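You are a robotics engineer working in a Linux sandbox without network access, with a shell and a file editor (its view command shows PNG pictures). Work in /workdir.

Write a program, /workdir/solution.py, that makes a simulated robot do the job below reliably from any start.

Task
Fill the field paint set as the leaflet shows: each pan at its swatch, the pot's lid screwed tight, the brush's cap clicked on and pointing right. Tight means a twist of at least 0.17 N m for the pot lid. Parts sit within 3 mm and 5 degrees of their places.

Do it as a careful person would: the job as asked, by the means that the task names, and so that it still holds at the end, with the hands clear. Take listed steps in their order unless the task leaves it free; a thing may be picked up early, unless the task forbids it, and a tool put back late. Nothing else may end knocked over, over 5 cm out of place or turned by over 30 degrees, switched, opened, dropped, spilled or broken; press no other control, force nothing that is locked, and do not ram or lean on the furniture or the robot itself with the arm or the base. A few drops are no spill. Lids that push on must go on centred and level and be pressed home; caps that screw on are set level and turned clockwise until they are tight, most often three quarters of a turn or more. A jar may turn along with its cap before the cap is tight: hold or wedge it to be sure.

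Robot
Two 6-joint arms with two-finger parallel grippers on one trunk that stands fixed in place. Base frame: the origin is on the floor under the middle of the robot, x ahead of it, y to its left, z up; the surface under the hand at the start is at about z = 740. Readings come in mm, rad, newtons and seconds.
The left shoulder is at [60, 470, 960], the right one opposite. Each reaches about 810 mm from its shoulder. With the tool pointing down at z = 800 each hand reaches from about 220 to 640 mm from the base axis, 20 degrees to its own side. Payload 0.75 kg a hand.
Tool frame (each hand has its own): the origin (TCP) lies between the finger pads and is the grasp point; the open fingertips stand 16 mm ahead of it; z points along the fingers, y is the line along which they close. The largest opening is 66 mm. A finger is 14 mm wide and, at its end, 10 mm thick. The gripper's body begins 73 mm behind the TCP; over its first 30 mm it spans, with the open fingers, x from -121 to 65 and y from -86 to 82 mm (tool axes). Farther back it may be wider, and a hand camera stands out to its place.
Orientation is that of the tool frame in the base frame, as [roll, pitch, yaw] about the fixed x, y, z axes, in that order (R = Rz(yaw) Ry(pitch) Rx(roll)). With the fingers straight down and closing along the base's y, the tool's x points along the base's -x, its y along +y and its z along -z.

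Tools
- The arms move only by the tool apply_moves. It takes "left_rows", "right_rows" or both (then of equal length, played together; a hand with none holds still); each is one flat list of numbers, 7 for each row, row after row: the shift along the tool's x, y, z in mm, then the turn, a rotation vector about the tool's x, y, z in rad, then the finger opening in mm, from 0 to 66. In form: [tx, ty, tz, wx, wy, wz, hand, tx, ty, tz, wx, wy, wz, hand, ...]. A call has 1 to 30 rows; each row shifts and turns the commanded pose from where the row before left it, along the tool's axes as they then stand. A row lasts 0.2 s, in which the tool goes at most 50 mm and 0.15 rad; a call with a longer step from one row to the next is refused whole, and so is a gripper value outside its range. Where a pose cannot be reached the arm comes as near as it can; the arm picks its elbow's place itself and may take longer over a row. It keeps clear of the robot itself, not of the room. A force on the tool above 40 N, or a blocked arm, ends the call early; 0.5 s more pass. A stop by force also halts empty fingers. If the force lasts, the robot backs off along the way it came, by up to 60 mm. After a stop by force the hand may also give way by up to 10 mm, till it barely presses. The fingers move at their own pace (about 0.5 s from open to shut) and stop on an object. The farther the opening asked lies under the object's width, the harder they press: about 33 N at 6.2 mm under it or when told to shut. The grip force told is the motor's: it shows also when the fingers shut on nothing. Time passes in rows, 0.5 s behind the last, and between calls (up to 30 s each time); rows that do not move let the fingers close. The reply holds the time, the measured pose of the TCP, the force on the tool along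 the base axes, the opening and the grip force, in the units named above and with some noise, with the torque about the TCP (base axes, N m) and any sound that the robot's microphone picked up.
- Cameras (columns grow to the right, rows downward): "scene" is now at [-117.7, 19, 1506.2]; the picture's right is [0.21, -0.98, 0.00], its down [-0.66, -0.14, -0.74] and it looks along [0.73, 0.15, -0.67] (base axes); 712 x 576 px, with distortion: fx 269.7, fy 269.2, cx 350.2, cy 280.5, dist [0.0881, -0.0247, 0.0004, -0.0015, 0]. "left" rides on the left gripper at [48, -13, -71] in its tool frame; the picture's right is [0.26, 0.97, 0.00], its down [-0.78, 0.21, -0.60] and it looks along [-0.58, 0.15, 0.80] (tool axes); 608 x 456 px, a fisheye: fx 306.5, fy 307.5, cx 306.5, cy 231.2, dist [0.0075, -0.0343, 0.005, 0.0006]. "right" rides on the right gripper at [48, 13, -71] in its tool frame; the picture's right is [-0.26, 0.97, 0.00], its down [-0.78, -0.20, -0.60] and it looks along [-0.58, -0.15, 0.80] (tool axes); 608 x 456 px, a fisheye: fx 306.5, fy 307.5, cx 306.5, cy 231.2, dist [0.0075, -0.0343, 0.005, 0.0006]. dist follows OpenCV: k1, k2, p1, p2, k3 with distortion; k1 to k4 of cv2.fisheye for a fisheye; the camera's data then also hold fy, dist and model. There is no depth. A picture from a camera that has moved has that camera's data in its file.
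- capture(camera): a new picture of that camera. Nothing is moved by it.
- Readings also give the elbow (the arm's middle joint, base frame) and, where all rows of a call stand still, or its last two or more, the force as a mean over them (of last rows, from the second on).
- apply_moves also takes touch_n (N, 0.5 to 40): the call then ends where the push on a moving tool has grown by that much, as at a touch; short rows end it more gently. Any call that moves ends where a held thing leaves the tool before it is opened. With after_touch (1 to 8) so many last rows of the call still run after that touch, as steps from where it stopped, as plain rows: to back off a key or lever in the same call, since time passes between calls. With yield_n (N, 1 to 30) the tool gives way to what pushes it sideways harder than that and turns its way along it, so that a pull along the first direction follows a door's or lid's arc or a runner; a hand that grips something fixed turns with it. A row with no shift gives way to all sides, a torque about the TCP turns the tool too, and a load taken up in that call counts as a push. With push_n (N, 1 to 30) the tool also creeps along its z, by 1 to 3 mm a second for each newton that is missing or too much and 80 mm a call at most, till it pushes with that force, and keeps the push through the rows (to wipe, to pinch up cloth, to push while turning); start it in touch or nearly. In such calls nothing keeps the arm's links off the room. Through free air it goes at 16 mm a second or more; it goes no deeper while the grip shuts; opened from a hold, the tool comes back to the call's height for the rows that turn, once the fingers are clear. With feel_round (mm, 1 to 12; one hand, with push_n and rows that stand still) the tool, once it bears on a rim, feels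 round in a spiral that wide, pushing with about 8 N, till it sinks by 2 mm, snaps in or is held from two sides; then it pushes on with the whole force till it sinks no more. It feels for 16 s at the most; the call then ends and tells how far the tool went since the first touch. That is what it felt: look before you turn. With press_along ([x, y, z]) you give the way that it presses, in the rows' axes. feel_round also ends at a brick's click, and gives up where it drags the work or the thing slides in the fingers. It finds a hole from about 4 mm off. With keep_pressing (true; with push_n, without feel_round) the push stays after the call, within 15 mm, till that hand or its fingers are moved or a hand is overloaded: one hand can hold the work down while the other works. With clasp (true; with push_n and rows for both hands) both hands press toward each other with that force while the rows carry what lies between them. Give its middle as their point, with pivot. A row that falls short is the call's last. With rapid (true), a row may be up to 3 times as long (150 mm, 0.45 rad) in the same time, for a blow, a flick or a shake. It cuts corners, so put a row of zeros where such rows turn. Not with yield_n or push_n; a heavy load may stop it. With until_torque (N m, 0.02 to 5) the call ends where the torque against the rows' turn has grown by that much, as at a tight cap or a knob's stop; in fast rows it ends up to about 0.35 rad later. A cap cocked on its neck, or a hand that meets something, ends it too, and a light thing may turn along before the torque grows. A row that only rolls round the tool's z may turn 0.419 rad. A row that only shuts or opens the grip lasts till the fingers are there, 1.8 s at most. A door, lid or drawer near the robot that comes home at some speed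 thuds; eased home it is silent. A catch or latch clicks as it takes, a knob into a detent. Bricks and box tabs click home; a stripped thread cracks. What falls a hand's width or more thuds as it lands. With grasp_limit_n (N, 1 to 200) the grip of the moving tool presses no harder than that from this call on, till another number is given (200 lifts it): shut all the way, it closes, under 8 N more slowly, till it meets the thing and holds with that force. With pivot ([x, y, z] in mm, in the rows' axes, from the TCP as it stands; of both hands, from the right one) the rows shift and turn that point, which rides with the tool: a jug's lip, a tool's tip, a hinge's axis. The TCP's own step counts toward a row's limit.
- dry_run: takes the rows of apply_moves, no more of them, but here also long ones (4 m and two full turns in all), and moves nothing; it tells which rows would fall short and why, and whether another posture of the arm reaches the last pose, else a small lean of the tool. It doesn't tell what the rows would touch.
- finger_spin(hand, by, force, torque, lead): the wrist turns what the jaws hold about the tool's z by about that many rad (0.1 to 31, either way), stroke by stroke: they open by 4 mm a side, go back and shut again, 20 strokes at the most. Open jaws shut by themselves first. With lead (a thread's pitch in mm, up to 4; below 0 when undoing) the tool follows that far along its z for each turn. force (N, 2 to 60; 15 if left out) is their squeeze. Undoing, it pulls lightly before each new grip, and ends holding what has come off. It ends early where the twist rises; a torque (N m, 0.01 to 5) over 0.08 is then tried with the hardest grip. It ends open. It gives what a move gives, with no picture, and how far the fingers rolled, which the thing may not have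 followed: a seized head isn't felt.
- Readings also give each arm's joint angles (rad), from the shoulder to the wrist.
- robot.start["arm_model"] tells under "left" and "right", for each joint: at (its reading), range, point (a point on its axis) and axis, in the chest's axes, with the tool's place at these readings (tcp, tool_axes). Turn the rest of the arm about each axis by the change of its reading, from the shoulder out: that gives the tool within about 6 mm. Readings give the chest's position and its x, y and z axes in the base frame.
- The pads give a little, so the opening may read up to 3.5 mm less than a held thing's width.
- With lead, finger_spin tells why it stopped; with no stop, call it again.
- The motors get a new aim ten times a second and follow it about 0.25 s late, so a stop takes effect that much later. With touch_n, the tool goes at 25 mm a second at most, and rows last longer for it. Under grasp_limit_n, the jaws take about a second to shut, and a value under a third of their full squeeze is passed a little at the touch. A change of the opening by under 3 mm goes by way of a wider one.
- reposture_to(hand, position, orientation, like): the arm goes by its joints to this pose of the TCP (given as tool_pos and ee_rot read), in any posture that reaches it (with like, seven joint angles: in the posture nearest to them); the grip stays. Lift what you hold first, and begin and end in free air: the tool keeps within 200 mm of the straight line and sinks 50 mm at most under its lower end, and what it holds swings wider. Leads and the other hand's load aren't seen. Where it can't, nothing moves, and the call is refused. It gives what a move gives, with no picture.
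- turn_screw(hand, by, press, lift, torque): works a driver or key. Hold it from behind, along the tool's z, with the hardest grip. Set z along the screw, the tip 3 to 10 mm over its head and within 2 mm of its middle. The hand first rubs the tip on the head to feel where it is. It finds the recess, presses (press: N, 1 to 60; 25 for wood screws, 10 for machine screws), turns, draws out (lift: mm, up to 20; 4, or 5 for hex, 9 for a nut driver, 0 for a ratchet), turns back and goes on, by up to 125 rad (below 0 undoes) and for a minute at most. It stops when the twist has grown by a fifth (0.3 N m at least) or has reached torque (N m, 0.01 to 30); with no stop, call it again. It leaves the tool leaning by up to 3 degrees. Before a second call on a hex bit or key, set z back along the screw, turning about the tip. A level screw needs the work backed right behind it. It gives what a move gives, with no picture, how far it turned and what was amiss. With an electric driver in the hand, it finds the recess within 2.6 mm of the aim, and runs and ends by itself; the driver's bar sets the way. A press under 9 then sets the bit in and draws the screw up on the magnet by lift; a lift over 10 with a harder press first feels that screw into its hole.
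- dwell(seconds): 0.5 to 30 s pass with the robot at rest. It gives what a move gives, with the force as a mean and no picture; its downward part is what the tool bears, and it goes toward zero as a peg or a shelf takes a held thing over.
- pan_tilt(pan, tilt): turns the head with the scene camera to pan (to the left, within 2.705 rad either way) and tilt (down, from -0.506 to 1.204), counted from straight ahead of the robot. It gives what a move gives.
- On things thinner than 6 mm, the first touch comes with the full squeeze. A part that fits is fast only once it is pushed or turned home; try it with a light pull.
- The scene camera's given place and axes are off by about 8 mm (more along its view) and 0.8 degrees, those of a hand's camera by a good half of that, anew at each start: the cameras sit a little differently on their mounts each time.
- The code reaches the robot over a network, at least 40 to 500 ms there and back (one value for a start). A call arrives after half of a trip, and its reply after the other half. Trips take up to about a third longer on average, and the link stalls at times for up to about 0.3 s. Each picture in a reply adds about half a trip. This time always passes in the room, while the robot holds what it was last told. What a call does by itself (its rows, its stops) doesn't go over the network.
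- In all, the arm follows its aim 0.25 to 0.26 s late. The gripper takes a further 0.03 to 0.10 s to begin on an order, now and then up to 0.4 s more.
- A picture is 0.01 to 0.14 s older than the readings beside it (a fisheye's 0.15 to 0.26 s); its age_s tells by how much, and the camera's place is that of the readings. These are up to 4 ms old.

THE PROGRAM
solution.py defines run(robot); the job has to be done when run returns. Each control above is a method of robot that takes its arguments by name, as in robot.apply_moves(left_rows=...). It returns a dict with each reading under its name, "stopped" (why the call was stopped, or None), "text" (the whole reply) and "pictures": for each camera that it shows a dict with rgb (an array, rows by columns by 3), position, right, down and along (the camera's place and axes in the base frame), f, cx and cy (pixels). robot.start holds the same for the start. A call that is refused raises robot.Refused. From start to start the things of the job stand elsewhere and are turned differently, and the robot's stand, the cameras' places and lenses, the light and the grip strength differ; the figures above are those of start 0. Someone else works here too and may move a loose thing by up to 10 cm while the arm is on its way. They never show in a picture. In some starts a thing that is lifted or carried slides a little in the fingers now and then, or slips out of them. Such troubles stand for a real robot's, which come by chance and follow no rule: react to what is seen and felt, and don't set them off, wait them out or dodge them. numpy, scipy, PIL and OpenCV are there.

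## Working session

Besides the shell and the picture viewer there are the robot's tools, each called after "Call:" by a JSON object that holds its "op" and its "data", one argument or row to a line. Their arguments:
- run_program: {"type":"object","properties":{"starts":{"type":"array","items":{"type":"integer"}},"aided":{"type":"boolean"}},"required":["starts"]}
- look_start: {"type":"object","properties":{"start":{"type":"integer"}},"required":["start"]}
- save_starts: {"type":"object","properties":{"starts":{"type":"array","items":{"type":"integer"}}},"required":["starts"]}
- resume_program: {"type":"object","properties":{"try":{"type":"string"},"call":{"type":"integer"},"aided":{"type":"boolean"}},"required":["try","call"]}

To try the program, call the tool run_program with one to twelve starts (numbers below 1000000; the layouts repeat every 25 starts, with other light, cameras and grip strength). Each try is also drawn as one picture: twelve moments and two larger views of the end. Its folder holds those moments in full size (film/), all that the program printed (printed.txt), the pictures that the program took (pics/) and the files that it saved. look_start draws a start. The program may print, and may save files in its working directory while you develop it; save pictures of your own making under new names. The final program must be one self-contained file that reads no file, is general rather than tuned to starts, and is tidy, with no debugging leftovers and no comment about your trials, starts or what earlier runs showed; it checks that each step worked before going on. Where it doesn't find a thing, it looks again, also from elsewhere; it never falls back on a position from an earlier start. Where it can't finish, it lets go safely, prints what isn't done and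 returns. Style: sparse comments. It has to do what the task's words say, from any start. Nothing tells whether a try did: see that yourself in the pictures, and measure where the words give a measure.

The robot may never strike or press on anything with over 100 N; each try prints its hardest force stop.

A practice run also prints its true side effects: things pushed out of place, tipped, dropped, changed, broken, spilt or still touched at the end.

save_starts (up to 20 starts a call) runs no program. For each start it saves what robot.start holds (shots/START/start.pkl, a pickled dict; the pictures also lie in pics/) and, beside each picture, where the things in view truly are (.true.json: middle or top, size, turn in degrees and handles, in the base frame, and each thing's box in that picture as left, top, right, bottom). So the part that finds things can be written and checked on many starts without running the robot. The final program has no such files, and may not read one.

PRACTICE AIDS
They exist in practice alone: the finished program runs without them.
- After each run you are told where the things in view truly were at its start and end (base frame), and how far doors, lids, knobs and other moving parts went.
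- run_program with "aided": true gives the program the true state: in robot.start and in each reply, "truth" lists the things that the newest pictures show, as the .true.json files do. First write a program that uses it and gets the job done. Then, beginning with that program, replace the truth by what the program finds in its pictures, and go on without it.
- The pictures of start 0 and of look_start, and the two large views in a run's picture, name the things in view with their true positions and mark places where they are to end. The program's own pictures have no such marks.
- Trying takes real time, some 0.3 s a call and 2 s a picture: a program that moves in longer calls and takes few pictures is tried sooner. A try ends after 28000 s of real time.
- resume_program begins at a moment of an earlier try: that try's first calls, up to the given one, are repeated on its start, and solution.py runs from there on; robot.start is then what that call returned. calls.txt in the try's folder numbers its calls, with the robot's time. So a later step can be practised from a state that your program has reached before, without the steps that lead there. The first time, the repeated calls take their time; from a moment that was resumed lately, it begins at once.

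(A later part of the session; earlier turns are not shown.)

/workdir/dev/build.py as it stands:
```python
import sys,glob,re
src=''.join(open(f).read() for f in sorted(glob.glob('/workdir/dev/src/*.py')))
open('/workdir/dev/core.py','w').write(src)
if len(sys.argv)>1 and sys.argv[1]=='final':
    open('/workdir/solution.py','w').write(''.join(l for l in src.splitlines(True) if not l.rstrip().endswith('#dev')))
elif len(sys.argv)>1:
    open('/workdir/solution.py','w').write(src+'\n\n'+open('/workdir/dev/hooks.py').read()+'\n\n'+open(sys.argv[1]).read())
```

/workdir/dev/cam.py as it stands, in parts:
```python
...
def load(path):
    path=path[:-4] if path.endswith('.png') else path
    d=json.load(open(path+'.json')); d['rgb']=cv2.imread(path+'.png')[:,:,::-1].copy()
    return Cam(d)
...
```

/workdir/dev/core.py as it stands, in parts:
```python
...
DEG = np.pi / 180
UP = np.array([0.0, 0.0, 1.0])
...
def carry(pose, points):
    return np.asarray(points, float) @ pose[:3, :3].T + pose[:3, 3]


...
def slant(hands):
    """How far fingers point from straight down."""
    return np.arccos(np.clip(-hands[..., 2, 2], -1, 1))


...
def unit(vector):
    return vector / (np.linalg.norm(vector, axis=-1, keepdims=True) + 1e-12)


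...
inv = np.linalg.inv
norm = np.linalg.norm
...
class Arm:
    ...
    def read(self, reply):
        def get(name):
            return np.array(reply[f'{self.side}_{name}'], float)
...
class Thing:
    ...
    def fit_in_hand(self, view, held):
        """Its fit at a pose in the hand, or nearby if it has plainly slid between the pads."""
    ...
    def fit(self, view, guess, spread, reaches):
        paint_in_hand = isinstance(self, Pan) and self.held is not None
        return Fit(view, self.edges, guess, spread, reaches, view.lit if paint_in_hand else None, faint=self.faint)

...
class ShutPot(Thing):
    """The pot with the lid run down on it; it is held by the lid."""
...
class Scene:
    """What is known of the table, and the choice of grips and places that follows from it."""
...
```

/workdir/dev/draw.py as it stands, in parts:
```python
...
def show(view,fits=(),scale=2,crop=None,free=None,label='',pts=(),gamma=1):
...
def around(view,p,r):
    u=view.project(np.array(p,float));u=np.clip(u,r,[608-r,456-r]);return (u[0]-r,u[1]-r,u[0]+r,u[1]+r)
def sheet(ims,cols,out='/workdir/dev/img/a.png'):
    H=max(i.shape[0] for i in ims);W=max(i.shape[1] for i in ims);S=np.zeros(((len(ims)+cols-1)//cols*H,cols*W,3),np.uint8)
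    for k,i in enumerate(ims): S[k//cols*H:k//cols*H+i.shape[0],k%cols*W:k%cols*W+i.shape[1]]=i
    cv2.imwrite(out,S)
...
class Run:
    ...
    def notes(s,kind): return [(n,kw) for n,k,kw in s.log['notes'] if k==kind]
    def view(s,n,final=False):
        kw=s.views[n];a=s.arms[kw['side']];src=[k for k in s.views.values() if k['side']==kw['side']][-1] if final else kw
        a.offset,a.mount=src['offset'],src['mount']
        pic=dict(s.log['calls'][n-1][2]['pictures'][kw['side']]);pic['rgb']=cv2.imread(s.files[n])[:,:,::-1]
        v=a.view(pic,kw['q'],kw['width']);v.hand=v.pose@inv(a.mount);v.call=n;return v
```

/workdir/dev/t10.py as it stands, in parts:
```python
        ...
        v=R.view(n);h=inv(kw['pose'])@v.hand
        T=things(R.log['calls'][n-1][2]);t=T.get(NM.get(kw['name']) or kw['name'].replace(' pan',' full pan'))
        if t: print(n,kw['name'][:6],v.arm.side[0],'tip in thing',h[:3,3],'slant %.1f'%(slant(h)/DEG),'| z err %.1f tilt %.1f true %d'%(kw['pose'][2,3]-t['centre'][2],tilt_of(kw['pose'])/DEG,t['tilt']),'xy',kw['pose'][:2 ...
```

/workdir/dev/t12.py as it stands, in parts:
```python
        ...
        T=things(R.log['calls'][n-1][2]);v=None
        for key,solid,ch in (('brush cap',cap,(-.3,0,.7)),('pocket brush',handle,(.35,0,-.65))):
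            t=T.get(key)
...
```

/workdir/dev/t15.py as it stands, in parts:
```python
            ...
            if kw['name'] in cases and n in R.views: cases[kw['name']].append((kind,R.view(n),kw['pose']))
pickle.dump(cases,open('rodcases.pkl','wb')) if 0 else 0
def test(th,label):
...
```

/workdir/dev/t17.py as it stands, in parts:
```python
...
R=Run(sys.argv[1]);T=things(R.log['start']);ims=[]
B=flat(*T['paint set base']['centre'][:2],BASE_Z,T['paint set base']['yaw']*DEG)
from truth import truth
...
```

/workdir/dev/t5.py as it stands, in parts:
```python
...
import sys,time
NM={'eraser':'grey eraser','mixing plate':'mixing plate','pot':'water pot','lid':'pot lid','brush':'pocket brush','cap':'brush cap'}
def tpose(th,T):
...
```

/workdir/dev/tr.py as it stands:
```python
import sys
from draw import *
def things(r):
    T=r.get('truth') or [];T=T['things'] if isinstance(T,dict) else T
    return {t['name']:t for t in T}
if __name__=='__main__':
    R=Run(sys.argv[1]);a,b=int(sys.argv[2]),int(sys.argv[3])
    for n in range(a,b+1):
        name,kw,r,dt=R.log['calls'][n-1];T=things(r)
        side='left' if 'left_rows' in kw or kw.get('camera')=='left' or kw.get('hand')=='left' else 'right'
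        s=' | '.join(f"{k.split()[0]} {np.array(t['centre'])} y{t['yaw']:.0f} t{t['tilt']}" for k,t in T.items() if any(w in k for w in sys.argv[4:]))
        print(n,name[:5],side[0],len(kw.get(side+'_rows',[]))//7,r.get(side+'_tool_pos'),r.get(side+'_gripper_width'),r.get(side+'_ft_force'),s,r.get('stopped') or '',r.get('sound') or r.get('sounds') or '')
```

View /workdir/runs/023_start0/film.png

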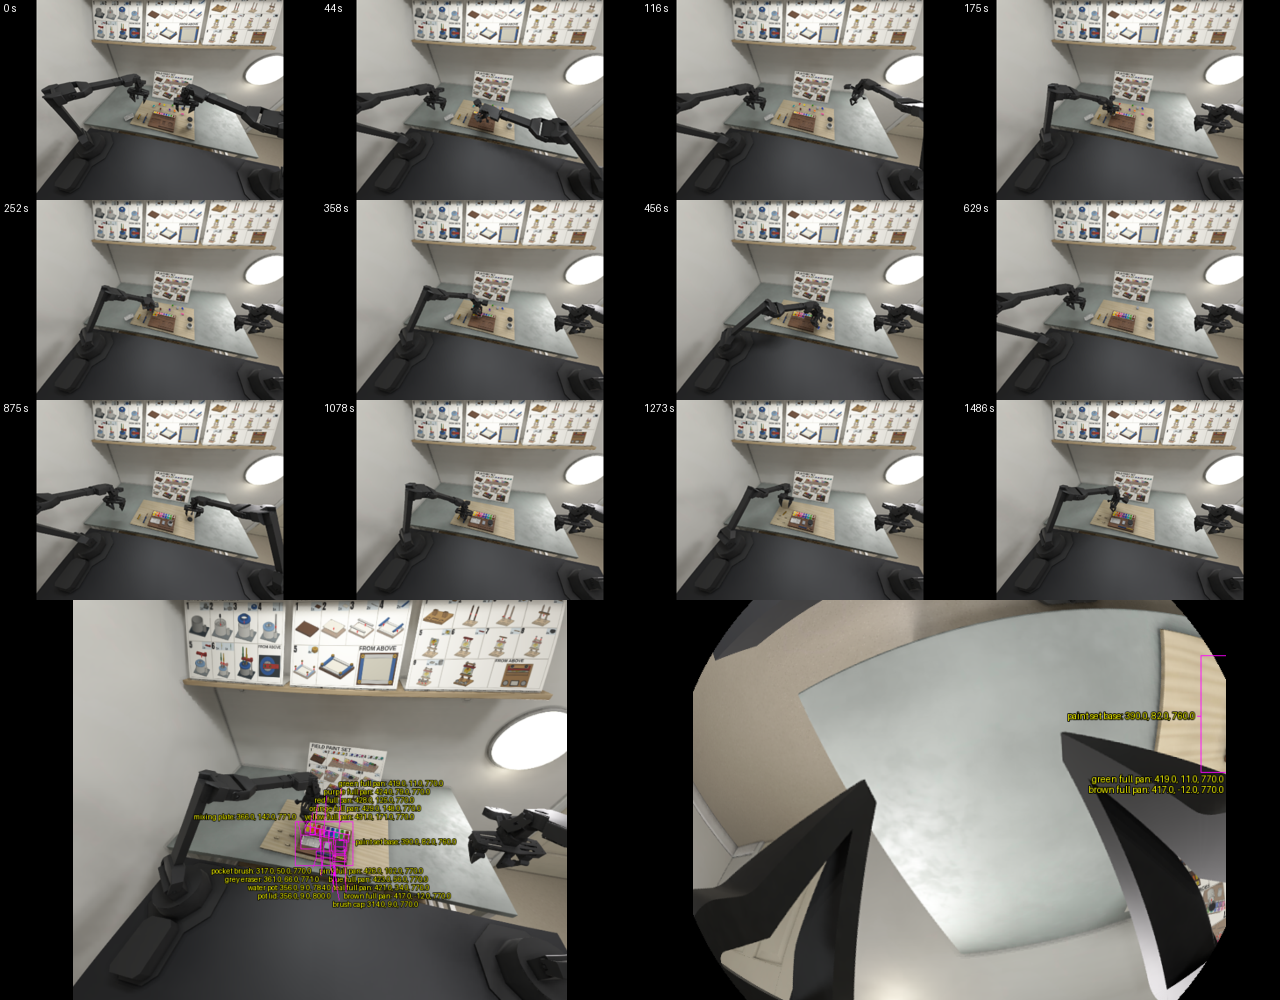

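```bash
cd /workdir/dev; cat v14.py | head -50; ls ../runs/023_start0/pics | sed -n '/^6[0-4]/p' | grep png | tr '\n' ' '; sed -n '570,590p' ../runs/023_start0/calls.txt | cut -c1-100
```

```text
from tr import *
ims=[]
for a in sys.argv[1:]:
    nm,kind,name=a.split(':');R=Run(nm)
    for n,kw in [x for x in R.notes(kind) if x[1].get('name',name)==name][:4]:
        if n not in R.views: continue
        v=R.view(n);th={'cap':Cap,'brush':Brush,'pot':ShutPot,'lid':Lid}[name]()
        if kind!='sits': th.held=1
        f=th.fit(v,kw['pose'],(1,1,1,.02,.02,.04),(4,2,2))
        ims.append(show(v,[f],scale=1.25,crop=around(v,kw['pose'][:3,3],125),label=f'{nm[4:]} {n} {f.share:.2f}',gamma=.8))
sheet(ims[:12],4)
601_left.png 606_left.png 608_left.png 615_left.png 620_right.png 630_right.png 638_left.png 641_right.png 644_left.png 647_right.png 570 1336.8 s apply_moves
571 1338.6 s apply_moves
572 1340.7 s apply_moves
573 1343.0 s apply_moves
574 1345.9 s apply_moves
575 1347.4 s apply_moves
576 1347.5 s capture
577 1353.2 s apply_moves
578 1354.8 s apply_moves
579 1356.9 s apply_moves
580 1358.0 s apply_moves
581 1360.1 s apply_moves
582 1366.0 s apply_moves
583 1371.0 s apply_moves
584 1371.2 s capture
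585 1379.8 s apply_moves
586 1385.3 s apply_moves
587 1385.5 s capture
588 1392.1 s apply_moves
589 1396.2 s apply_moves
590 1396.4 s capture
```

```bash
cd /workdir/dev; cat tr.py draw.py | head -90; cat > v15.py <<'EOF'
from tr import *
R=Run('023_start0');ims=[]
sc=R.notes('scene')[-1][1]
for n in (576,584,587,590,593,598):
    v=R.view(n)
    p=carry(sc['base'],(52,-71,1))
    ims.append(show(v,[],scale=4,crop=around(v,p,50),label=str(n),gamma=.8))
sheet(ims,3)
EOF
export OMP_NUM_THREADS=1 OPENBLAS_NUM_THREADS=1; python v15.py
```

```text
import sys
from draw import *
def things(r):
    T=r.get('truth') or [];T=T['things'] if isinstance(T,dict) else T
    return {t['name']:t for t in T}
if __name__=='__main__':
    R=Run(sys.argv[1]);a,b=int(sys.argv[2]),int(sys.argv[3])
    for n in range(a,b+1):
        name,kw,r,dt=R.log['calls'][n-1];T=things(r)
        side='left' if 'left_rows' in kw or kw.get('camera')=='left' or kw.get('hand')=='left' else 'right'
        s=' | '.join(f"{k.split()[0]} {np.array(t['centre'])} y{t['yaw']:.0f} t{t['tilt']}" for k,t in T.items() if any(w in k for w in sys.argv[4:]))
        print(n,name[:5],side[0],len(kw.get(side+'_rows',[]))//7,r.get(side+'_tool_pos'),r.get(side+'_gripper_width'),r.get(side+'_ft_force'),s,r.get('stopped') or '',r.get('sound') or r.get('sounds') or '')
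import cv2,numpy as np
from core import *
def show(view,fits=(),scale=2,crop=None,free=None,label='',pts=(),gamma=1):
    im=255*(view.image[:,:,::-1]/255)**gamma
    f=view.free if free is None else free
    im=im.astype(np.uint8).copy()
    x0,y0,x1,y1=crop or (0,0,608,456)
    x0,y0=max(0,int(x0)),max(0,int(y0));x1,y1=min(608,int(x1)),min(456,int(y1))
    im=cv2.resize(im[y0:y1,x0:x1],None,fx=scale,fy=scale,interpolation=cv2.INTER_CUBIC)
    fm=cv2.resize(f[y0:y1,x0:x1],(im.shape[1],im.shape[0]),interpolation=cv2.INTER_NEAREST)
    cv2.drawContours(im,cv2.findContours(fm,cv2.RETR_LIST,cv2.CHAIN_APPROX_NONE)[0],-1,(255,0,255),1)
    def dot(u,c,r=1.5): cv2.circle(im,tuple((((u-[x0,y0]+0.5)*scale-0.5)*8).round().astype(int).tolist()),int(r*8),c,-1,cv2.LINE_AA,3)
    for fit in fits:
        if fit is None or not hasattr(fit,'edges'): continue
        for u,g in zip(view.project(carry(fit.pose,fit.edges[:,:3])),fit.good): dot(u,(0,200,0) if g else (0,0,255),1.2)
    for p in pts:
        for u in view.project(np.atleast_2d(p)): dot(u,(255,255,0),1.2)
    im=im[::-1,::-1].copy()
    cv2.putText(im,label,(4,14),0,0.5,(0,0,0),3);cv2.putText(im,label,(4,14),0,0.5,(0,255,255),1)
    return im
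def around(view,p,r):
    u=view.project(np.array(p,float));u=np.clip(u,r,[608-r,456-r]);return (u[0]-r,u[1]-r,u[0]+r,u[1]+r)
def sheet(ims,cols,out='/workdir/dev/img/a.png'):
    H=max(i.shape[0] for i in ims);W=max(i.shape[1] for i in ims);S=np.zeros(((len(ims)+cols-1)//cols*H,cols*W,3),np.uint8)
    for k,i in enumerate(ims): S[k//cols*H:k//cols*H+i.shape[0],k%cols*W:k%cols*W+i.shape[1]]=i
    cv2.imwrite(out,S)
np.set_printoptions(precision=2,suppress=True,linewidth=170)
import pickle,glob
class Run:
    def __init__(s,name):
        s.dir=sorted(glob.glob(f'/workdir/runs/{name}*'))[0];s.log=pickle.load(open(s.dir+'/log.pkl','rb'));s.start=s.log['start']
        s.arms={h:Arm(s,h) for h in('left','right')}
        s.views={n-(s.log['calls'][n-1][0]!='capture'):kw for n,k,kw in s.log['notes'] if k=='view'}
        F=sorted((f for f in glob.glob(s.dir+'/pics/*.png') if not f.split('/')[-1].startswith('000')),key=lambda f:int(f.split('/')[-1].split('_')[0]))
        s.files=dict(zip([i+1 for i,c in enumerate(s.log['calls']) if c[0]=='capture'],F))
    def notes(s,kind): return [(n,kw) for n,k,kw in s.log['notes'] if k==kind]
    def view(s,n,final=False):
        kw=s.views[n];a=s.arms[kw['side']];src=[k for k in s.views.values() if k['side']==kw['side']][-1] if final else kw
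        a.offset,a.mount=src['offset'],src['mount']
        pic=dict(s.log['calls'][n-1][2]['pictures'][kw['side']]);pic['rgb']=cv2.imread(s.files[n])[:,:,::-1]
        v=a.view(pic,kw['q'],kw['width']);v.hand=v.pose@inv(a.mount);v.call=n;return v
```

View /workdir/dev/img/a.png

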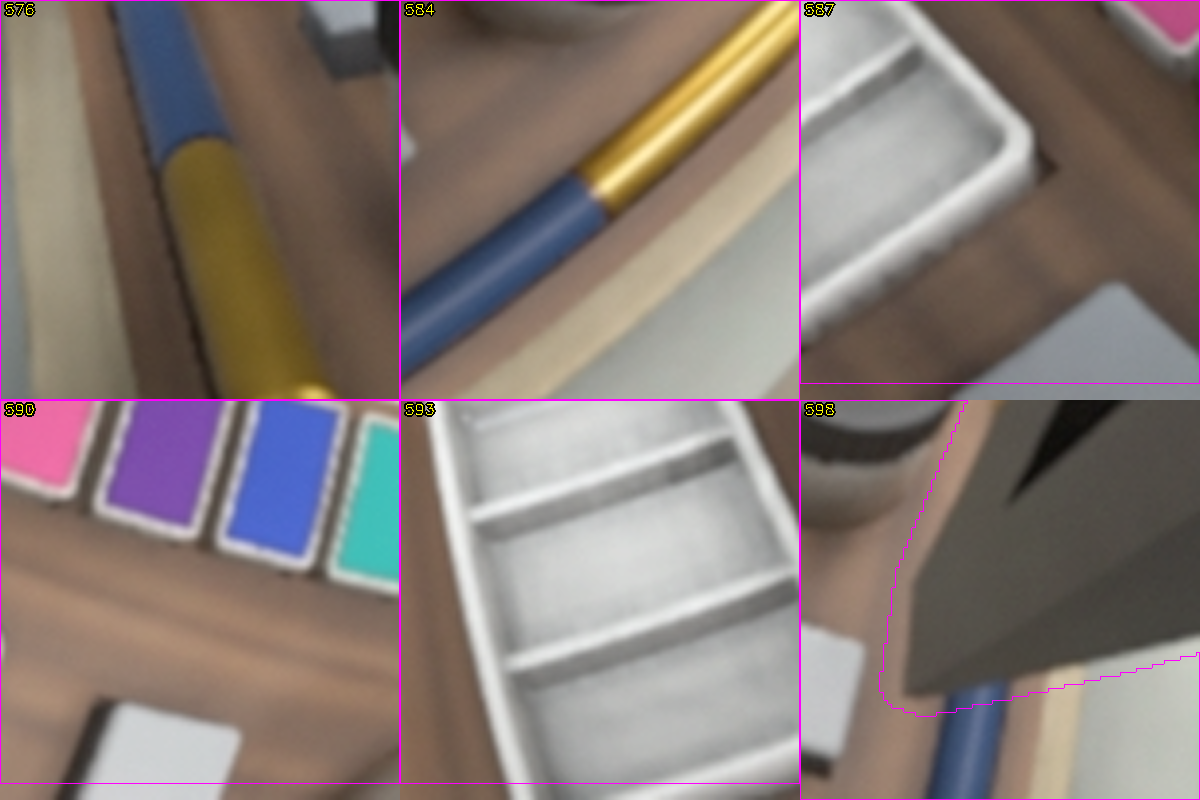

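```bash
cd /workdir/runs; grep "sits yellow" 023_start*/log.txt | cut -c1-150; grep -n "==\|TROUBLE\|seek\|sits\|set down" 023_start16/log.txt | cut -c1-130 | head -60; sed -n '250,300p' 023_start16/log.txt | grep -v " base " | cut -c1-150
```

```text
023_start0/log.txt: 63  326s   sits yellow pan [0.11 0.49 1.9 ] [1.77 0.14 0.31] 0.90 1.00 63
023_start0/log.txt:584 2143s   sits yellow pan [-0.48  0.19 -1.39] [-1.74 -1.29  0.03] 0.70 1.00 584
023_start0/log.txt:587 2157s   sits yellow pan [-0.81  0.25  0.71] [-0.28 -0.24 -0.01] 0.48 1.00 587
023_start0/log.txt:590 2173s   sits yellow pan [-0.15  0.23 -1.51] [-1.2  -0.57 -0.43] 0.65 1.00 590
023_start0/log.txt:593 2187s   sits yellow pan [-0.79  0.08 -1.11] [-1.37 -3.77  0.75] 0.82 1.00 593
023_start0/log.txt:601 2226s   sits yellow pan [-0.13  0.54  0.22] [ 0.81 -1.95 -0.85] 0.65 1.00 601
023_start0/log.txt:618 2289s   sits yellow pan [ 0.17  0.09 -0.32] [-0.12  0.14  0.2 ] 1.00 1.00 618
023_start13/log.txt: 56  353s   sits yellow pan [ 0.25 -1.02  0.95] [ 1.14 -1.36 -2.54] 0.80 1.00 56
023_start13/log.txt: 74  401s   sits yellow pan [-0.21 -0.37  0.17] [ 0.05 -0.34  0.11] 1.00 1.00 74
023_start3/log.txt: 55  289s   sits yellow pan [-0.89 -0.09  0.23] [0.04 0.24 0.08] 1.00 1.00 55
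023_start4/log.txt: 84  427s   sits yellow pan [-0.63  0.09  0.13] [-0.06 -0.6  -0.03] 1.00 1.00 84
023_start8/log.txt: 74  408s   sits yellow pan [-0.14 -0.66  0.24] [-0.01 -0.41 -0.18] 1.00 1.00 74
023_start8/log.txt:463 1812s   sits yellow pan [-0.47 -0.04 -0.97] [-1.26 -2.35 -0.23] 0.90 1.00 463
24: 42  271s == yellow pan
32: 52  310s   set down yellow pan [ 357.22 -164.75  757.5 ] 0.00
34: 59  330s == yellow pan
41: 67  364s   set down yellow pan [ 453.22 -164.75  757.5 ] 90.00
43: 74  383s == yellow pan
52: 83  406s   set down yellow pan [ 453.22 -164.75  757.5 ] 90.00
54: 90  423s == yellow pan
63: 99  452s   set down yellow pan [ 453.22 -164.75  757.5 ] 90.00
65:106  476s == yellow pan
72:113  497s   set down yellow pan [ 453.22 -164.75  757.5 ] 90.00
74:120  510s == yellow pan
83:129  537s   set down yellow pan [ 453.22 -164.75  757.5 ] 90.00
85:136  555s == yellow pan
94:145  579s   set down yellow pan [ 453.22 -164.75  757.5 ] 90.00
96:152  596s == yellow pan
106:163  626s   set down yellow pan [ 453.22 -164.75  757.5 ] 90.00
108:170  649s == orange pan
121:186  696s   sits orange pan [ 0.2   0.01 -0.65] [ 0.05 -0.77 -0.47] 1.00 1.00 186
122:186  696s == red pan
129:194  733s   set down red pan [ 333.22 -164.75  757.5 ] 0.00
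131:201  753s == red pan
144:218  805s   sits red pan [-0.05 -0.1  -1.15] [-0.01 -1.19  0.2 ] 1.00 1.00 218
145:218  805s == pink pan
158:234  848s   sits pink pan [-0.25  0.34 -0.32] [-0.01 -0.54  0.24] 1.00 1.00 234
159:234  848s == purple pan
172:250  887s   sits purple pan [-0.27 -0.13 -1.06] [-0.06 -1.12  0.01] 1.00 1.00 250
173:250  887s == blue pan
186:266  931s   sits blue pan [ 0.2  -0.13 -1.06] [ 0.02 -1.47 -0.07] 1.00 1.00 266
187:266  931s == teal pan
202:285  985s   sits teal pan [ 0.56  0.23 -0.64] [-0.37  0.77  0.88] 1.00 1.00 285
203:285  985s == green pan
216:302 1032s   sits green pan [ 0.07  0.32 -0.61] [ 0.07 -0.93 -0.31] 1.00 1.00 302
217:302 1032s == brown pan
231:321 1077s   sits brown pan [-0.43  0.08 -0.25] [-0.55  0.06  1.53] 0.45 1.00 321
232:321 1077s == brown pan
239:327 1097s   TROUBLE the fingers did not close on the brown pan
240:329 1103s == brown pan
254:345 1143s   sits brown pan [-0.31  0.72 -1.28] [-0.23 -0.14 -0.05] 1.00 1.00 345
255:345 1143s == eraser
258:347 1150s   seek eraser
274:387 1291s   seek eraser
280:393 1313s   seek eraser
284:397 1334s   seek eraser
292:411 1386s   TROUBLE the eraser was not seen at rest
293:413 1390s == eraser
294:413 1390s   seek eraser
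300:419 1412s   seek eraser
321:    self.seek(thing)
323:  File "solution.py", line 2130, in seek
324:    if n[0]>6: raise RuntimeError('too many seeks')
326:RuntimeError: too many seeks
339 1130s     aim [-0.54  0.82 -0.41] [-0.01  0.02 -0.08]
340 1131s     dip [1.44 1.83 3.01] [1.5 2.4 1.3] 4.61
341 1135s     dip [0.97 1.06 4.55] [-2.7 -7.1  2. ] 3.08
345 1143s   sits brown pan [-0.31  0.72 -1.28] [-0.23 -0.14 -0.05] 1.00 1.00 345
345 1143s == eraser
345 1144s   plan eraser right 4.47 lean 16.00 skew 0.00 None
347 1150s     spot eraser [ 286.52 -225.43  754.67] 104.63 18.88 0.89 1.00
347 1150s   seek eraser
385 1284s   plan eraser right 4.69 lean 16.00 skew 0.00 None
387 1291s     spot eraser [ 286.12 -225.38  754.91] 104.82 19.51 0.89 1.00
387 1291s   seek eraser
389 1299s   plan eraser right 2.92 lean 8.00 skew 0.00 None
391 1306s     spot eraser [ 286.12 -224.5   753.1 ] 109.12 20.49 1.00 1.00
391 1306s   plan eraser right 3.47 lean 16.00 skew 0.00 None
393 1312s     spot eraser [ 285.85 -224.92  754.53] 106.54 12.77 0.94 1.00
393 1313s   seek eraser
395 1323s   plan eraser right 3.55 lean 16.00 skew 0.00 None
397 1333s     spot eraser [ 285.55 -225.71  755.48] 104.62 18.21 0.92 1.00
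397 1334s   seek eraser
409 1377s   plan eraser right 3.16 lean 8.00 skew 0.00 None
411 1385s     spot eraser [ 286.27 -225.04  753.71] 107.89 22.31 0.97 1.00
411 1386s   TROUBLE the eraser was not seen at rest
413 1390s == eraser
413 1390s   seek eraser
415 1398s   plan eraser right 2.93 lean 8.00 skew 0.00 None
417 1404s     spot eraser [ 286.02 -224.38  754.82] 108.39 21.59 0.94 1.00
417 1405s   plan eraser right 3.46 lean 16.00 skew 0.00 None
419 1411s     spot eraser [ 285.87 -224.29  754.98] 108.37 23.39 0.94 1.00
419 1412s   seek eraser
```

```bash
cd /workdir/runs; sed -n '1,64p' 023_start16/log.txt | cut -c1-150; sed -n '217,240p' 023_start16/log.txt | cut -c1-150
```

```text
  3   11s     base [385.05   8.4  760.66] -91.91 3.29 0.96 611
 13   45s residual 1.72
 13   45s calib 5 [ 0.01 -0.33  0.02 -0.48 -2.95  2.06]
 24   93s residual 3.97
 24   93s calib 5 [-1.39 -0.5   0.29  2.77 -0.33 -1.15]
 24  100s missing ['yellow pan', 'orange pan', 'red pan', 'pink pan', 'purple pan', 'blue pan', 'teal pan', 'green pan', 'brown pan', 'eraser', 'mixin
 24  113s missing ['yellow pan', 'orange pan', 'red pan', 'pink pan', 'blue pan', 'teal pan', 'green pan', 'brown pan', 'eraser', 'mixing plate', 'pot
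 24  119s missing ['orange pan', 'pink pan', 'blue pan', 'green pan', 'eraser', 'mixing plate', 'pot', 'lid', 'cap']
 24  124s missing ['orange pan', 'pink pan', 'blue pan', 'green pan', 'eraser', 'mixing plate', 'pot', 'lid', 'cap']
 24  133s missing ['pink pan', 'blue pan', 'green pan', 'eraser', 'mixing plate', 'pot', 'lid']
 24  140s missing ['pink pan', 'blue pan', 'green pan', 'eraser', 'mixing plate', 'pot', 'lid']
 24  147s missing ['pink pan', 'blue pan', 'green pan', 'eraser', 'mixing plate', 'pot', 'lid']
 24  155s missing ['pink pan', 'blue pan', 'eraser', 'mixing plate', 'pot', 'lid']
 24  159s missing ['blue pan', 'eraser', 'mixing plate', 'pot', 'lid']
 24  166s missing ['blue pan', 'eraser', 'mixing plate', 'pot', 'lid']
 27  197s missing ['blue pan', 'eraser', 'pot', 'lid']
 29  210s missing ['blue pan', 'eraser', 'pot', 'lid']
 31  221s missing ['blue pan', 'eraser', 'pot', 'lid']
 33  232s missing ['blue pan', 'eraser', 'pot', 'lid']
 35  242s missing ['blue pan', 'eraser', 'pot', 'lid']
 37  250s missing ['blue pan', 'eraser', 'pot', 'lid']
 40  263s missing ['blue pan']
 42  271s missing []
 42  271s == yellow pan
 42  275s   plan yellow pan left 62.08 lean 45.00 skew 0.44 [ 333.22 -164.75]
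 45  289s     spot yellow pan [594.78  12.24 759.33] 97.83 0.80 0.97 1.00
 45  291s   plan yellow pan left 59.25 lean 45.00 skew 0.44 [ 333.22 -164.75]
 49  300s     aim [ 0.3  -0.17 -1.12] [ 0.02 -0.24 -0.17]
 49  300s     at grip [ 0.55 -0.05  1.04] -1.12 [-1.2  1.7  2.5]
 50  302s     width 17.70 19.00
 52  308s     held [-4.65  0.43  5.12] [0.48 0.79 1.19] 0.77 1.00 52
 52  310s   set down yellow pan [ 357.22 -164.75  757.5 ] 0.00
 59  330s     spot yellow pan [ 356.75 -161.9   758.65] -0.90 0.31 1.00 1.00
 59  330s == yellow pan
 59  331s   plan yellow pan right 14.67 lean 31.00 skew 0.00 None
 62  345s     spot yellow pan [ 355.1  -160.55  757.91] -1.25 0.13 1.00 1.00
 62  346s   plan yellow pan right 12.18 lean 31.00 skew 0.00 None
 64  351s     at grip [-0.95  0.02  0.57] -0.00 [-0.5 -2.9  1.3]
 65  354s     width 28.70 30.00
 67  360s     held [ 0.32 -0.08  0.12] [-0.02 -0.27 -0.04] 0.95 1.00 67
 67  364s   set down yellow pan [ 453.22 -164.75  757.5 ] 90.00
 74  383s     spot yellow pan [ 454.4  -164.8   758.32] 89.80 0.49 1.00 1.00
 74  383s == yellow pan
 74  383s   plan yellow pan right 11.53 lean 31.00 skew 0.00 None
 76  388s     spot yellow pan [ 454.28 -164.92  758.07] 89.99 0.44 1.00 1.00
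 76  388s   plan yellow pan right 11.36 lean 31.00 skew 0.00 None
 78  392s     at grip [ 0.73 -0.18  0.25] -0.58 [-1.8 -0.9  1.2]
 79  394s     width 28.90 30.00
 81  398s     held [-0.36 -0.04 -0.11] [ 0.02  0.21 -0.03] 0.85 1.00 81
 83  403s     held [-1.18 -0.13  1.79] [-0.01 -2.36  0.08] 0.93 1.00 83
 83  403s     base [395.24 -10.88 769.14] -90.90 0.28 1.00 183
 83  406s   set down yellow pan [ 453.22 -164.75  757.5 ] 90.00
 90  423s     spot yellow pan [ 453.34 -166.    758.3 ] 90.01 0.51 0.98 1.00
 90  423s == yellow pan
 90  424s   plan yellow pan right 11.92 lean 31.00 skew 0.00 None
 92  428s     spot yellow pan [ 453.3  -165.88  758.35] 90.25 0.44 0.98 1.00
 92  429s   plan yellow pan right 11.29 lean 31.00 skew 0.00 None
 94  433s     at grip [-0.45  0.68  0.03] 0.20 [-1.7  0.3  1. ]
 95  435s     width 28.60 30.00
 97  440s     held [-0.16 -0.04 -0.02] [-0.02  0.16  0.05] 0.77 1.00 97
 99  450s     held [-1.27 -0.1   2.1 ] [-0.25 -2.48  0.35] 0.90 1.00 99
 99  450s     base [395.11 -10.66 769.16] -90.90 0.22 1.00 185
 99  452s   set down yellow pan [ 453.22 -164.75  757.5 ] 90.00
106  476s     spot yellow pan [ 453.12 -168.37  758.36] 89.62 0.45 1.00 1.00
302 1032s == brown pan
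302 1033s   plan brown pan left 10.43 lean 24.00 skew 0.00 None
305 1044s     spot brown pan [528.32  36.64 757.24] 93.25 0.20 1.00 1.00
305 1044s   plan brown pan left 7.45 lean 24.00 skew 0.00 None
309 1051s     aim [0.56 0.26 0.49] [-0.02 -0.33 -0.1 ]
309 1051s     at grip [ 0.01  0.57 -0.54] 0.49 [ 1.8 -1.7  0. ]
310 1052s     width 28.80 30.00
312 1057s     held [-0.54  0.18 -0.28] [ 0.03 -0.03 -0.09] 0.98 1.00 312
314 1064s     held [-0.06  0.08 -0.06] [ 0.05 -0.2  -0.02] 0.98 1.00 314
314 1064s     base [398.11 -12.85 770.46] -90.60 0.30 0.97 266
315 1067s     aim [-0.58  0.05  0.73] [ 0.01  0.2  -0.1 ]
316 1069s     dip [2.81 2.31 3.53] [-1.7  1.2  0.4] 4.79
317 1071s     dip [ 0.68 -0.01  1.29] [ 5.5 -7.2 -1.1] 7.02
321 1077s     base [398.02 -12.95 770.17] -90.65 0.24 0.98 203
321 1077s   sits brown pan [-0.43  0.08 -0.25] [-0.55  0.06  1.53] 0.45 1.00 321
321 1077s == brown pan
321 1077s   plan brown pan right 5.86 lean 8.00 skew 0.00 None
324 1090s     base [395.98 -10.92 768.77] -90.89 0.37 0.70 527
324 1090s     spot brown pan [ 428.74 -107.04  778.55] 91.54 0.39 0.80 1.00
324 1091s   plan brown pan right 1.47 lean 8.00 skew 0.00 None
326 1095s     at grip [0.91 0.57 0.37] -0.50 [-0.9  0.4  1. ]
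327 1097s     width 23.80 30.00
327 1097s   TROUBLE the fingers did not close on the brown pan
329 1103s == brown pan
```

```bash
cd /workdir/dev; export OMP_NUM_THREADS=1 OPENBLAS_NUM_THREADS=1; python tr.py 023_start0 57 63 yellow | cut -c1-170; python tr.py 023_start0 584 584 yellow | cut -c1-170; sed -n '/^ 5[0-9] /p;/^ 6[0-3] /p' ../runs/023_start0/log.txt | cut -c1-150; python tr.py 023_start13 50 56 yellow | cut -c1-170;  sed -n '/^ 5[0-9] /p' ../runs/023_start13/log.txt | cut -c1-150; python tr.py 023_start16 315 327 brown | cut -c1-170
```

```text
57 apply l 7 [429.4, 174.4, 805.7] 17.6 [0.4, -0.8, 1.3] yellow [427. 171. 785.] y-94 t14  
58 apply l 6 [429.4, 174.2, 800.9] 17.6 [0.7, -0.5, 1.6] yellow [426. 171. 780.] y-94 t14  
59 apply l 8 [431.4, 176.2, 798.5] 17.6 [-1.0, -1.2, 2.7] yellow [428. 172. 778.] y-94 t14  
60 apply l 2 [432.8, 176.7, 797.3] 24.8 [-0.1, -0.7, 1.4] yellow [428. 171. 773.] y-94 t11  
61 apply l 4 [433.1, 176.6, 809.8] 24.8 [0.3, -1.4, -3.9] yellow [428. 171. 773.] y-94 t11  
62 apply l 4 [433.0, 176.6, 831.6] 65.6 [0.8, -0.2, -2.1] yellow [428. 171. 773.] y-94 t11  
63 captu l 0 None None None yellow [428. 171. 773.] y-94 t11  
584 captu l 0 None None None yellow [431. 171. 770.] y-94 t0  
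 51  293s     at grip [-1.53 -1.33 -0.34] 0.94 [-5.5  4.4  0.9]
 52  295s     width 17.60 19.00
 54  302s     held [-2.52  0.64  3.98] [-0.11 -3.32 -0.37] 0.80 1.00 54
 56  310s     held [ 0.01 -0.08 -0.03] [-0.04 -0.1   0.01] 0.65 1.00 56
 56  310s     base [388.62  83.68 769.58] -93.54 0.18 0.93 367
 57  313s     aim [0.62 0.44 0.11] [ 0.11  0.05 -0.16]
 58  316s     dip [1.93 1.64 2.67] [ 0.7 -0.5  1.6] 11.24
 59  319s     dip [-0.01 -0.14  5.1 ] [-1.  -1.2  2.7] 8.81
 63  326s     base [388.87  83.62 769.5 ] -93.55 0.15 0.94 387
 63  326s   sits yellow pan [0.11 0.49 1.9 ] [1.77 0.14 0.31] 0.90 1.00 63
 63  326s == orange pan
 63  326s   plan orange pan left 9.41 lean 24.00 skew 0.00 None
50 apply r 7 [369.8, 41.5, 800.4] 18.1 [0.7, 2.3, 1.5] yellow [375.  32. 780.] y-91 t12  
51 apply r 6 [370.1, 40.9, 796.2] 18.1 [-1.1, -0.6, 3.7] yellow [375.  31. 775.] y-91 t12  
52 apply r 8 [370.8, 43.9, 796.1] 18.1 [-3.3, -12.5, 4.7] yellow [376.  34. 775.] y-91 t12  
53 apply r 2 [368.2, 45.8, 792.2] 25.1 [-0.1, -2.1, 1.8] yellow [375.  34. 774.] y-90 t12  
54 apply r 4 [368.5, 47.1, 804.0] 24.6 [1.3, 3.1, -2.3] yellow [375.  34. 773.] y-90 t10  
55 apply r 4 [368.6, 46.5, 822.0] 65.8 [0.9, 0.8, -1.1] yellow [375.  34. 773.] y-90 t10  
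56 captu r 0 None None None yellow [375.  34. 773.] y-90 t10  
 50  332s     aim [-0.58  0.21 -0.72] [-0.04  0.04 -0.22]
 51  336s     dip [2.6  1.95 2.92] [-1.1 -0.6  3.7] 6.12
 52  341s     dip [-0.52  2.75  3.04] [ -3.3 -12.5   4.7] 6.04
 56  353s     base [337.61 -55.02 768.82] -89.33 0.24 0.85 358
 56  353s   sits yellow pan [ 0.25 -1.02  0.95] [ 1.14 -1.36 -2.54] 0.80 1.00 56
 56  353s == yellow pan
 56  354s   plan yellow pan left 4.63 lean 8.00 skew 0.00 None
 59  365s     base [337.23 -55.22 768.91] -89.40 0.24 0.94 507
 59  365s     spot yellow pan [370.35  37.56 773.26] 89.84 6.92 1.00 1.00
 59  366s   plan yellow pan left 2.68 lean 8.00 skew 0.00 None
315 apply l 7 [425.0, -90.7, 793.6] 28.8 [-5.8, 6.8, 0.9] brown [ 424. -100.  782.] y-90 t11  
316 apply l 7 [425.6, -91.3, 787.3] 28.8 [-1.7, 1.2, 0.4] brown [ 425. -101.  776.] y-90 t12  
317 apply l 8 [423.1, -89.2, 789.6] 28.8 [5.5, -7.2, -1.1] brown [423. -99. 778.] y-90 t12  
318 apply l 2 [422.2, -88.7, 788.2] 35.6 [5.2, -6.5, -2.0] brown [ 424. -101.  773.] y-88 t19  
319 apply l 4 [422.5, -88.8, 800.9] 35.6 [-0.9, 0.8, -2.0] brown [ 424. -101.  773.] y-88 t19  
320 apply l 4 [422.7, -88.5, 821.1] 65.8 [0.2, 0.6, -2.2] brown [ 424. -101.  773.] y-88 t19  
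321 captu l 0 None None None brown [ 424. -101.  773.] y-88 t19  
322 apply l 25 [293.7, 421.0, 945.1] 65.8 [4.1, -1.3, -0.4] brown [ 424. -101.  773.] y-88 t19  
323 apply r 24 [427.2, -101.8, 826.8] 65.6 [0.2, 0.8, 2.1] brown [ 424. -101.  773.] y-88 t19  
324 captu r 0 None None None brown [ 424. -101.  773.] y-88 t19  
325 apply r 4 [423.2, -102.9, 806.2] 38.7 [0.7, 0.3, 1.5] brown [ 424. -101.  773.] y-88 t19  
326 apply r 7 [423.8, -104.8, 793.4] 38.7 [-0.9, 0.4, 1.0] brown [ 424. -101.  773.] y-88 t19  
327 apply r 2 [425.4, -105.4, 793.2] 23.8 [1.5, 0.6, 4.7] brown [ 423. -101.  775.] y-88 t19  
```

```bash
cd /workdir/dev; cat > v16.py <<'EOF'
from tr import *
ims=[]
for a in sys.argv[1:]:
    nm,name,calls=a.split(':');R=Run(nm);name=name.replace('_',' ')
    for n in map(int,calls.split(',')):
        kind,kw=[(k,kw) for m,k,kw in R.log['notes'] if m==n and k in('held','sits') and kw['name']==name][0]
        v=R.view(n);th=[t for t in Scene([]).things+[ShutPot()] if t.name==name][0]
        if kind!='sits': th.held=1
        f=th.fit(v,kw['pose'],(.1,.1,.1,.002,.002,.004),(2,2))
        d=norm(v.eye-kw['pose'][:3,3]);r=int(max(th.size)*307/d*0.85)
        ims.append(show(v,[f],scale=150/r,crop=around(v,kw['pose'][:3,3],r),label=f'{nm[4:]} {n} {kind} {f.share:.2f}',gamma=1))
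sheet(ims[:12],4)
EOF
export OMP_NUM_THREADS=1 OPENBLAS_NUM_THREADS=1; python v16.py 023_start0:yellow_pan:54,56,63,584,587,590 023_start16:yellow_pan:52,81,83,97 023_start13:yellow_pan:56 023_start16:brown_pan:321
```

```text
(no output)
```

View /workdir/dev/img/a.png

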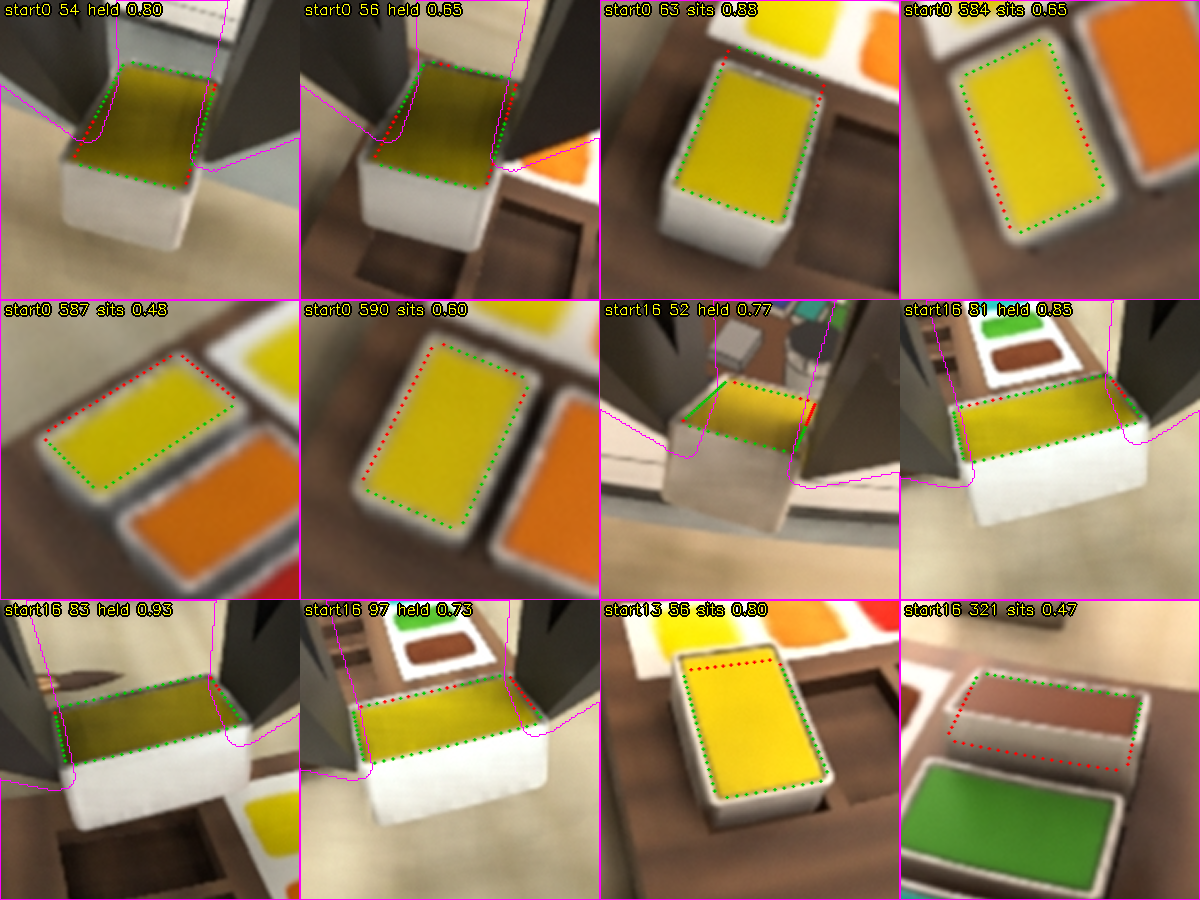

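```bash
cd /workdir/dev; cat > h1.py <<'EOF'
# gathers hold episodes and sits cases with truth into a pickle
from tr import *
NAME={'eraser':'grey eraser','mixing plate':'mixing plate','pot':'water pot','lid':'pot lid','brush':'pocket brush','cap':'brush cap'}
def tname(n): return NAME.get(n) or n.replace(' pan',' full pan')
out={'held':[],'sits':[]}
for d in sorted(glob.glob('../runs/0*')):
    nm=d.split('/')[-1]
    if int(nm[:3])<15 or not glob.glob(d+'/log.pkl'): continue
    try: R=Run(nm)
    except Exception as e: print(nm,e);continue
    if not R.log['calls'] or 'truth' not in R.log['calls'][0][2]: continue
    lines=open(d+'/log.txt').read().split('\n')
    bases={}
    for l in lines:
        w=l.replace('[',' ').replace(']',' ').split()
        if len(w)>7 and w[2]=='base': bases[int(w[0])]=[float(x) for x in w[3:8]]
    scenes=R.notes('scene')
    for n,k,kw in R.log['notes']:
        if k not in out or n not in R.views: continue
        T=things(R.log['calls'][n-1][2])
        if tname(kw['name']) not in T: continue
        sc=next((s for m,s in scenes if m>=n),None)
        out[k].append(dict(run=nm,n=n,name=kw['name'],pose=kw['pose'],prior=kw['prior'],true=T[tname(kw['name'])],tbase=T.get('paint set base'),
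                           base=sc['base'] if sc and n in bases and np.allclose(sc['base'][:3,3],bases[n][:3],atol=.02) else None,shut=bool(sc) and 'lid' not in sc['things']))
pickle.dump(out,open('cases.pkl','wb'));print({k:len(v) for k,v in out.items()})
from collections import defaultdict
E=defaultdict(list)
for c in out['held']:
    if c['base'] is None or c['tbase'] is None: continue
    p=c['pose'][:3,3] if c['name']!='brush' else carry(c['pose'],(23,0,0))
    e=(p-c['base'][:3,3])-(np.array(c['true']['centre'])-c['tbase']['centre']-UP*9)
    E[c['name']].append(e)
    if norm(e)>2.6: print(c['run'],c['n'],c['name'],e)
for k,v in E.items(): v=np.array(v);print(k,len(v),v.mean(0),v.std(0))
EOF
export OMP_NUM_THREADS=1 OPENBLAS_NUM_THREADS=1; timeout 500 python h1.py
```

```text
{'held': 530, 'sits': 223}
021_start4 161 brush [ 0.19 -6.11  2.4 ]
021_start4 181 brush [ 0.21 -2.59  1.01]
021_start4 244 cap [1.   0.18 2.52]
023_start0 56 yellow pan [ 2.6   0.55 -3.84]
023_start16 83 yellow pan [ 1.86  1.19 -1.46]
023_start16 99 yellow pan [ 1.82  1.81 -1.54]
023_start16 129 yellow pan [ 1.94  1.6  -1.64]
023_start16 145 yellow pan [ 1.76  1.27 -2.03]
023_start16 179 orange pan [ 2.02  1.68 -1.31]
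023_start16 211 red pan [ 1.61  1.03 -2.28]
023_start16 314 brown pan [-0.74 -2.33 -1.3 ]
023_start3 48 yellow pan [ 0.78 -2.5  -1.  ]
023_start3 167 teal pan [ 0.57 -3.09 -0.85]
023_start3 625 cap [-1.33  0.96  2.1 ]
023_start4 125 red pan [-0.92  2.15 -1.73]
023_start4 178 blue pan [ 0.05  2.22 -2.1 ]
023_start8 153 purple pan [-0.38  2.09 -1.79]
pot 19 [ 0.31 -0.1   1.26] [0.75 0.37 0.63]
lid 6 [ 1.13 -0.42  0.47] [0.79 0.47 0.29]
brush 9 [-0.08 -1.49  1.04] [0.46 1.9  0.76]
cap 61 [0.77 0.05 0.29] [0.71 0.53 1.09]
yellow pan 12 [ 0.48  0.41 -0.99] [1.59 1.21 1.28]
orange pan 6 [ 0.14  1.17 -1.13] [1.13 0.41 0.85]
red pan 6 [-0.15 -0.29 -1.16] [0.99 1.49 0.66]
pink pan 7 [-0.2   0.23 -0.65] [0.42 0.73 0.45]
purple pan 6 [ 0.    0.6  -1.39] [0.26 0.97 0.69]
blue pan 6 [-0.11  0.84 -1.35] [0.46 0.64 0.91]
teal pan 7 [ 0.39 -0.81 -0.65] [0.54 1.44 0.63]
green pan 6 [ 0.08  0.78 -1.22] [0.82 0.49 0.5 ]
brown pan 8 [ 0.15 -0.75 -0.59] [0.82 1.24 0.6 ]
eraser 6 [-0.03 -0.12  0.1 ] [0.44 0.46 0.29]
mixing plate 9 [-0.56 -0.15  0.17] [0.59 0.37 0.34]
```

```bash
cd /workdir/dev; cat > h2.py <<'EOF'
from tr import *
from collections import defaultdict
C=pickle.load(open('cases.pkl','rb'))
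runs={}
def run(nm):
    if nm not in runs: runs[nm]=Run(nm)
    return runs[nm]
def make(c): return ShutPot() if c['name']=='pot' and c['shut'] else [t for t in Scene([]).things if t.name==c['name']][0]
def episodes(sel=lambda n:'pan' in n):
    eps=[];last=None
    for c in C['held']:
        if not sel(c['name']): continue
        R=run(c['run']);c['view']=v=R.view(c['n']);c['h0']=inv(v.hand)@c['prior'];c['h1']=inv(v.hand)@c['pose']
        if last is None or last['run']!=c['run'] or norm(last['h1'][:3,3]-c['h0'][:3,3])>1e-3: eps.append([])
        eps[-1].append(c);last=c
    return [e for e in eps if any(c['base'] is not None and c['tbase'] for c in e)]
def err(c,held):
    pose=c['view'].hand@held;p=pose[:3,3] if c['name']!='brush' else carry(pose,(23,0,0))
    e=(p-c['base'][:3,3])-(np.array(c['true']['centre'])-c['tbase']['centre']-UP*9)
    ray=unit(p-c['view'].eye);side=c['view'].hand[:3,1];side=unit(side-ray*(side@ray))
    return np.array([e@ray,e@side,e@np.cross(ray,side),norm(e[:2])])
def evaluate(eps,f,label,verbose=False):
    E=[];S=[]
    for ep in eps:
        th=make(ep[0]);th.held=ep[0]['h0']
        for c in ep:
            r=f(th,c['view'],th.held,c);th.held,share=r
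            if c['base'] is not None and c['tbase']:
                E.append(err(c,th.held));S.append(share)
                if verbose and norm(E[-1][:3])>verbose: print('   ',c['run'],c['n'],c['name'],E[-1],'%.2f'%share,'lean %.0f'%(slant(inv(th.held))/DEG))
                break
    E=np.array(E);print(label,len(E),'mean',E.mean(0),'sd',E.std(0),'max',np.abs(E).max(0),'share %.2f min %.2f'%(np.mean(S),np.min(S)))
    return E
def current(th,v,held,c):
    f=th.fit_in_hand(v,held);return inv(v.hand)@f.pose,f.share
if __name__=='__main__':
    eps=episodes()
    evaluate(eps,lambda th,v,h,c:(h,1),'prior only',2.5)
    evaluate(eps,current,'current',2.5)
EOF
export OMP_NUM_THREADS=1 OPENBLAS_NUM_THREADS=1; python build.py; timeout 500 python h2.py
```

```text
    023_start13 66 yellow pan [-2.72 -0.73  0.17  1.72] 1.00 lean 8
    023_start16 314 brown pan [ 2.52 -1.46 -0.41  2.21] 1.00 lean 24
    023_start8 67 yellow pan [-2.94 -0.41  1.52  1.65] 1.00 lean 24
prior only 63 mean [ 0.24 -0.01 -0.37  1.18] sd [0.99 0.81 0.85 0.57] max [2.94 1.71 2.27 2.29] share 1.00 min 1.00
    023_start0 56 yellow pan [ 4.6   0.66 -0.41  2.66] 0.65 lean 21
    023_start16 83 yellow pan [ 2.22 -1.4  -0.33  2.21] 0.93 lean 29
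    023_start16 99 yellow pan [ 2.71 -1.26  0.06  2.56] 0.90 lean 29
    023_start16 129 yellow pan [ 2.66 -1.39 -0.1   2.52] 0.90 lean 29
    023_start16 145 yellow pan [ 2.66 -1.16 -0.65  2.17] 0.90 lean 29
    023_start16 163 yellow pan [ 2.31 -1.04  0.1   2.18] 0.93 lean 29
    023_start16 179 orange pan [ 2.51 -1.52  0.12  2.62] 0.93 lean 29
    023_start16 211 red pan [ 2.74 -0.97 -0.65  1.91] 0.93 lean 25
    023_start16 314 brown pan [ 2.47 -1.21  0.26  2.44] 0.98 lean 24
    023_start3 48 yellow pan [2.7  0.7  0.31 2.62] 0.95 lean 30
    023_start3 167 teal pan [2.9  0.16 1.47 3.14] 0.83 lean 12
    023_start4 125 red pan [2.76 0.85 0.36 2.34] 0.97 lean 5
    023_start4 178 blue pan [ 2.87 -0.16  1.04  2.22] 0.87 lean 10
    023_start8 85 orange pan [2.47 0.62 0.21 1.53] 0.93 lean 13
    023_start8 153 purple pan [2.63 0.42 0.79 2.13] 0.85 lean 14
current 63 mean [ 1.35  0.03 -0.01  1.44] sd [1.23 0.79 0.6  0.71] max [4.6  1.62 1.47 3.14] share 0.91 min 0.65
```

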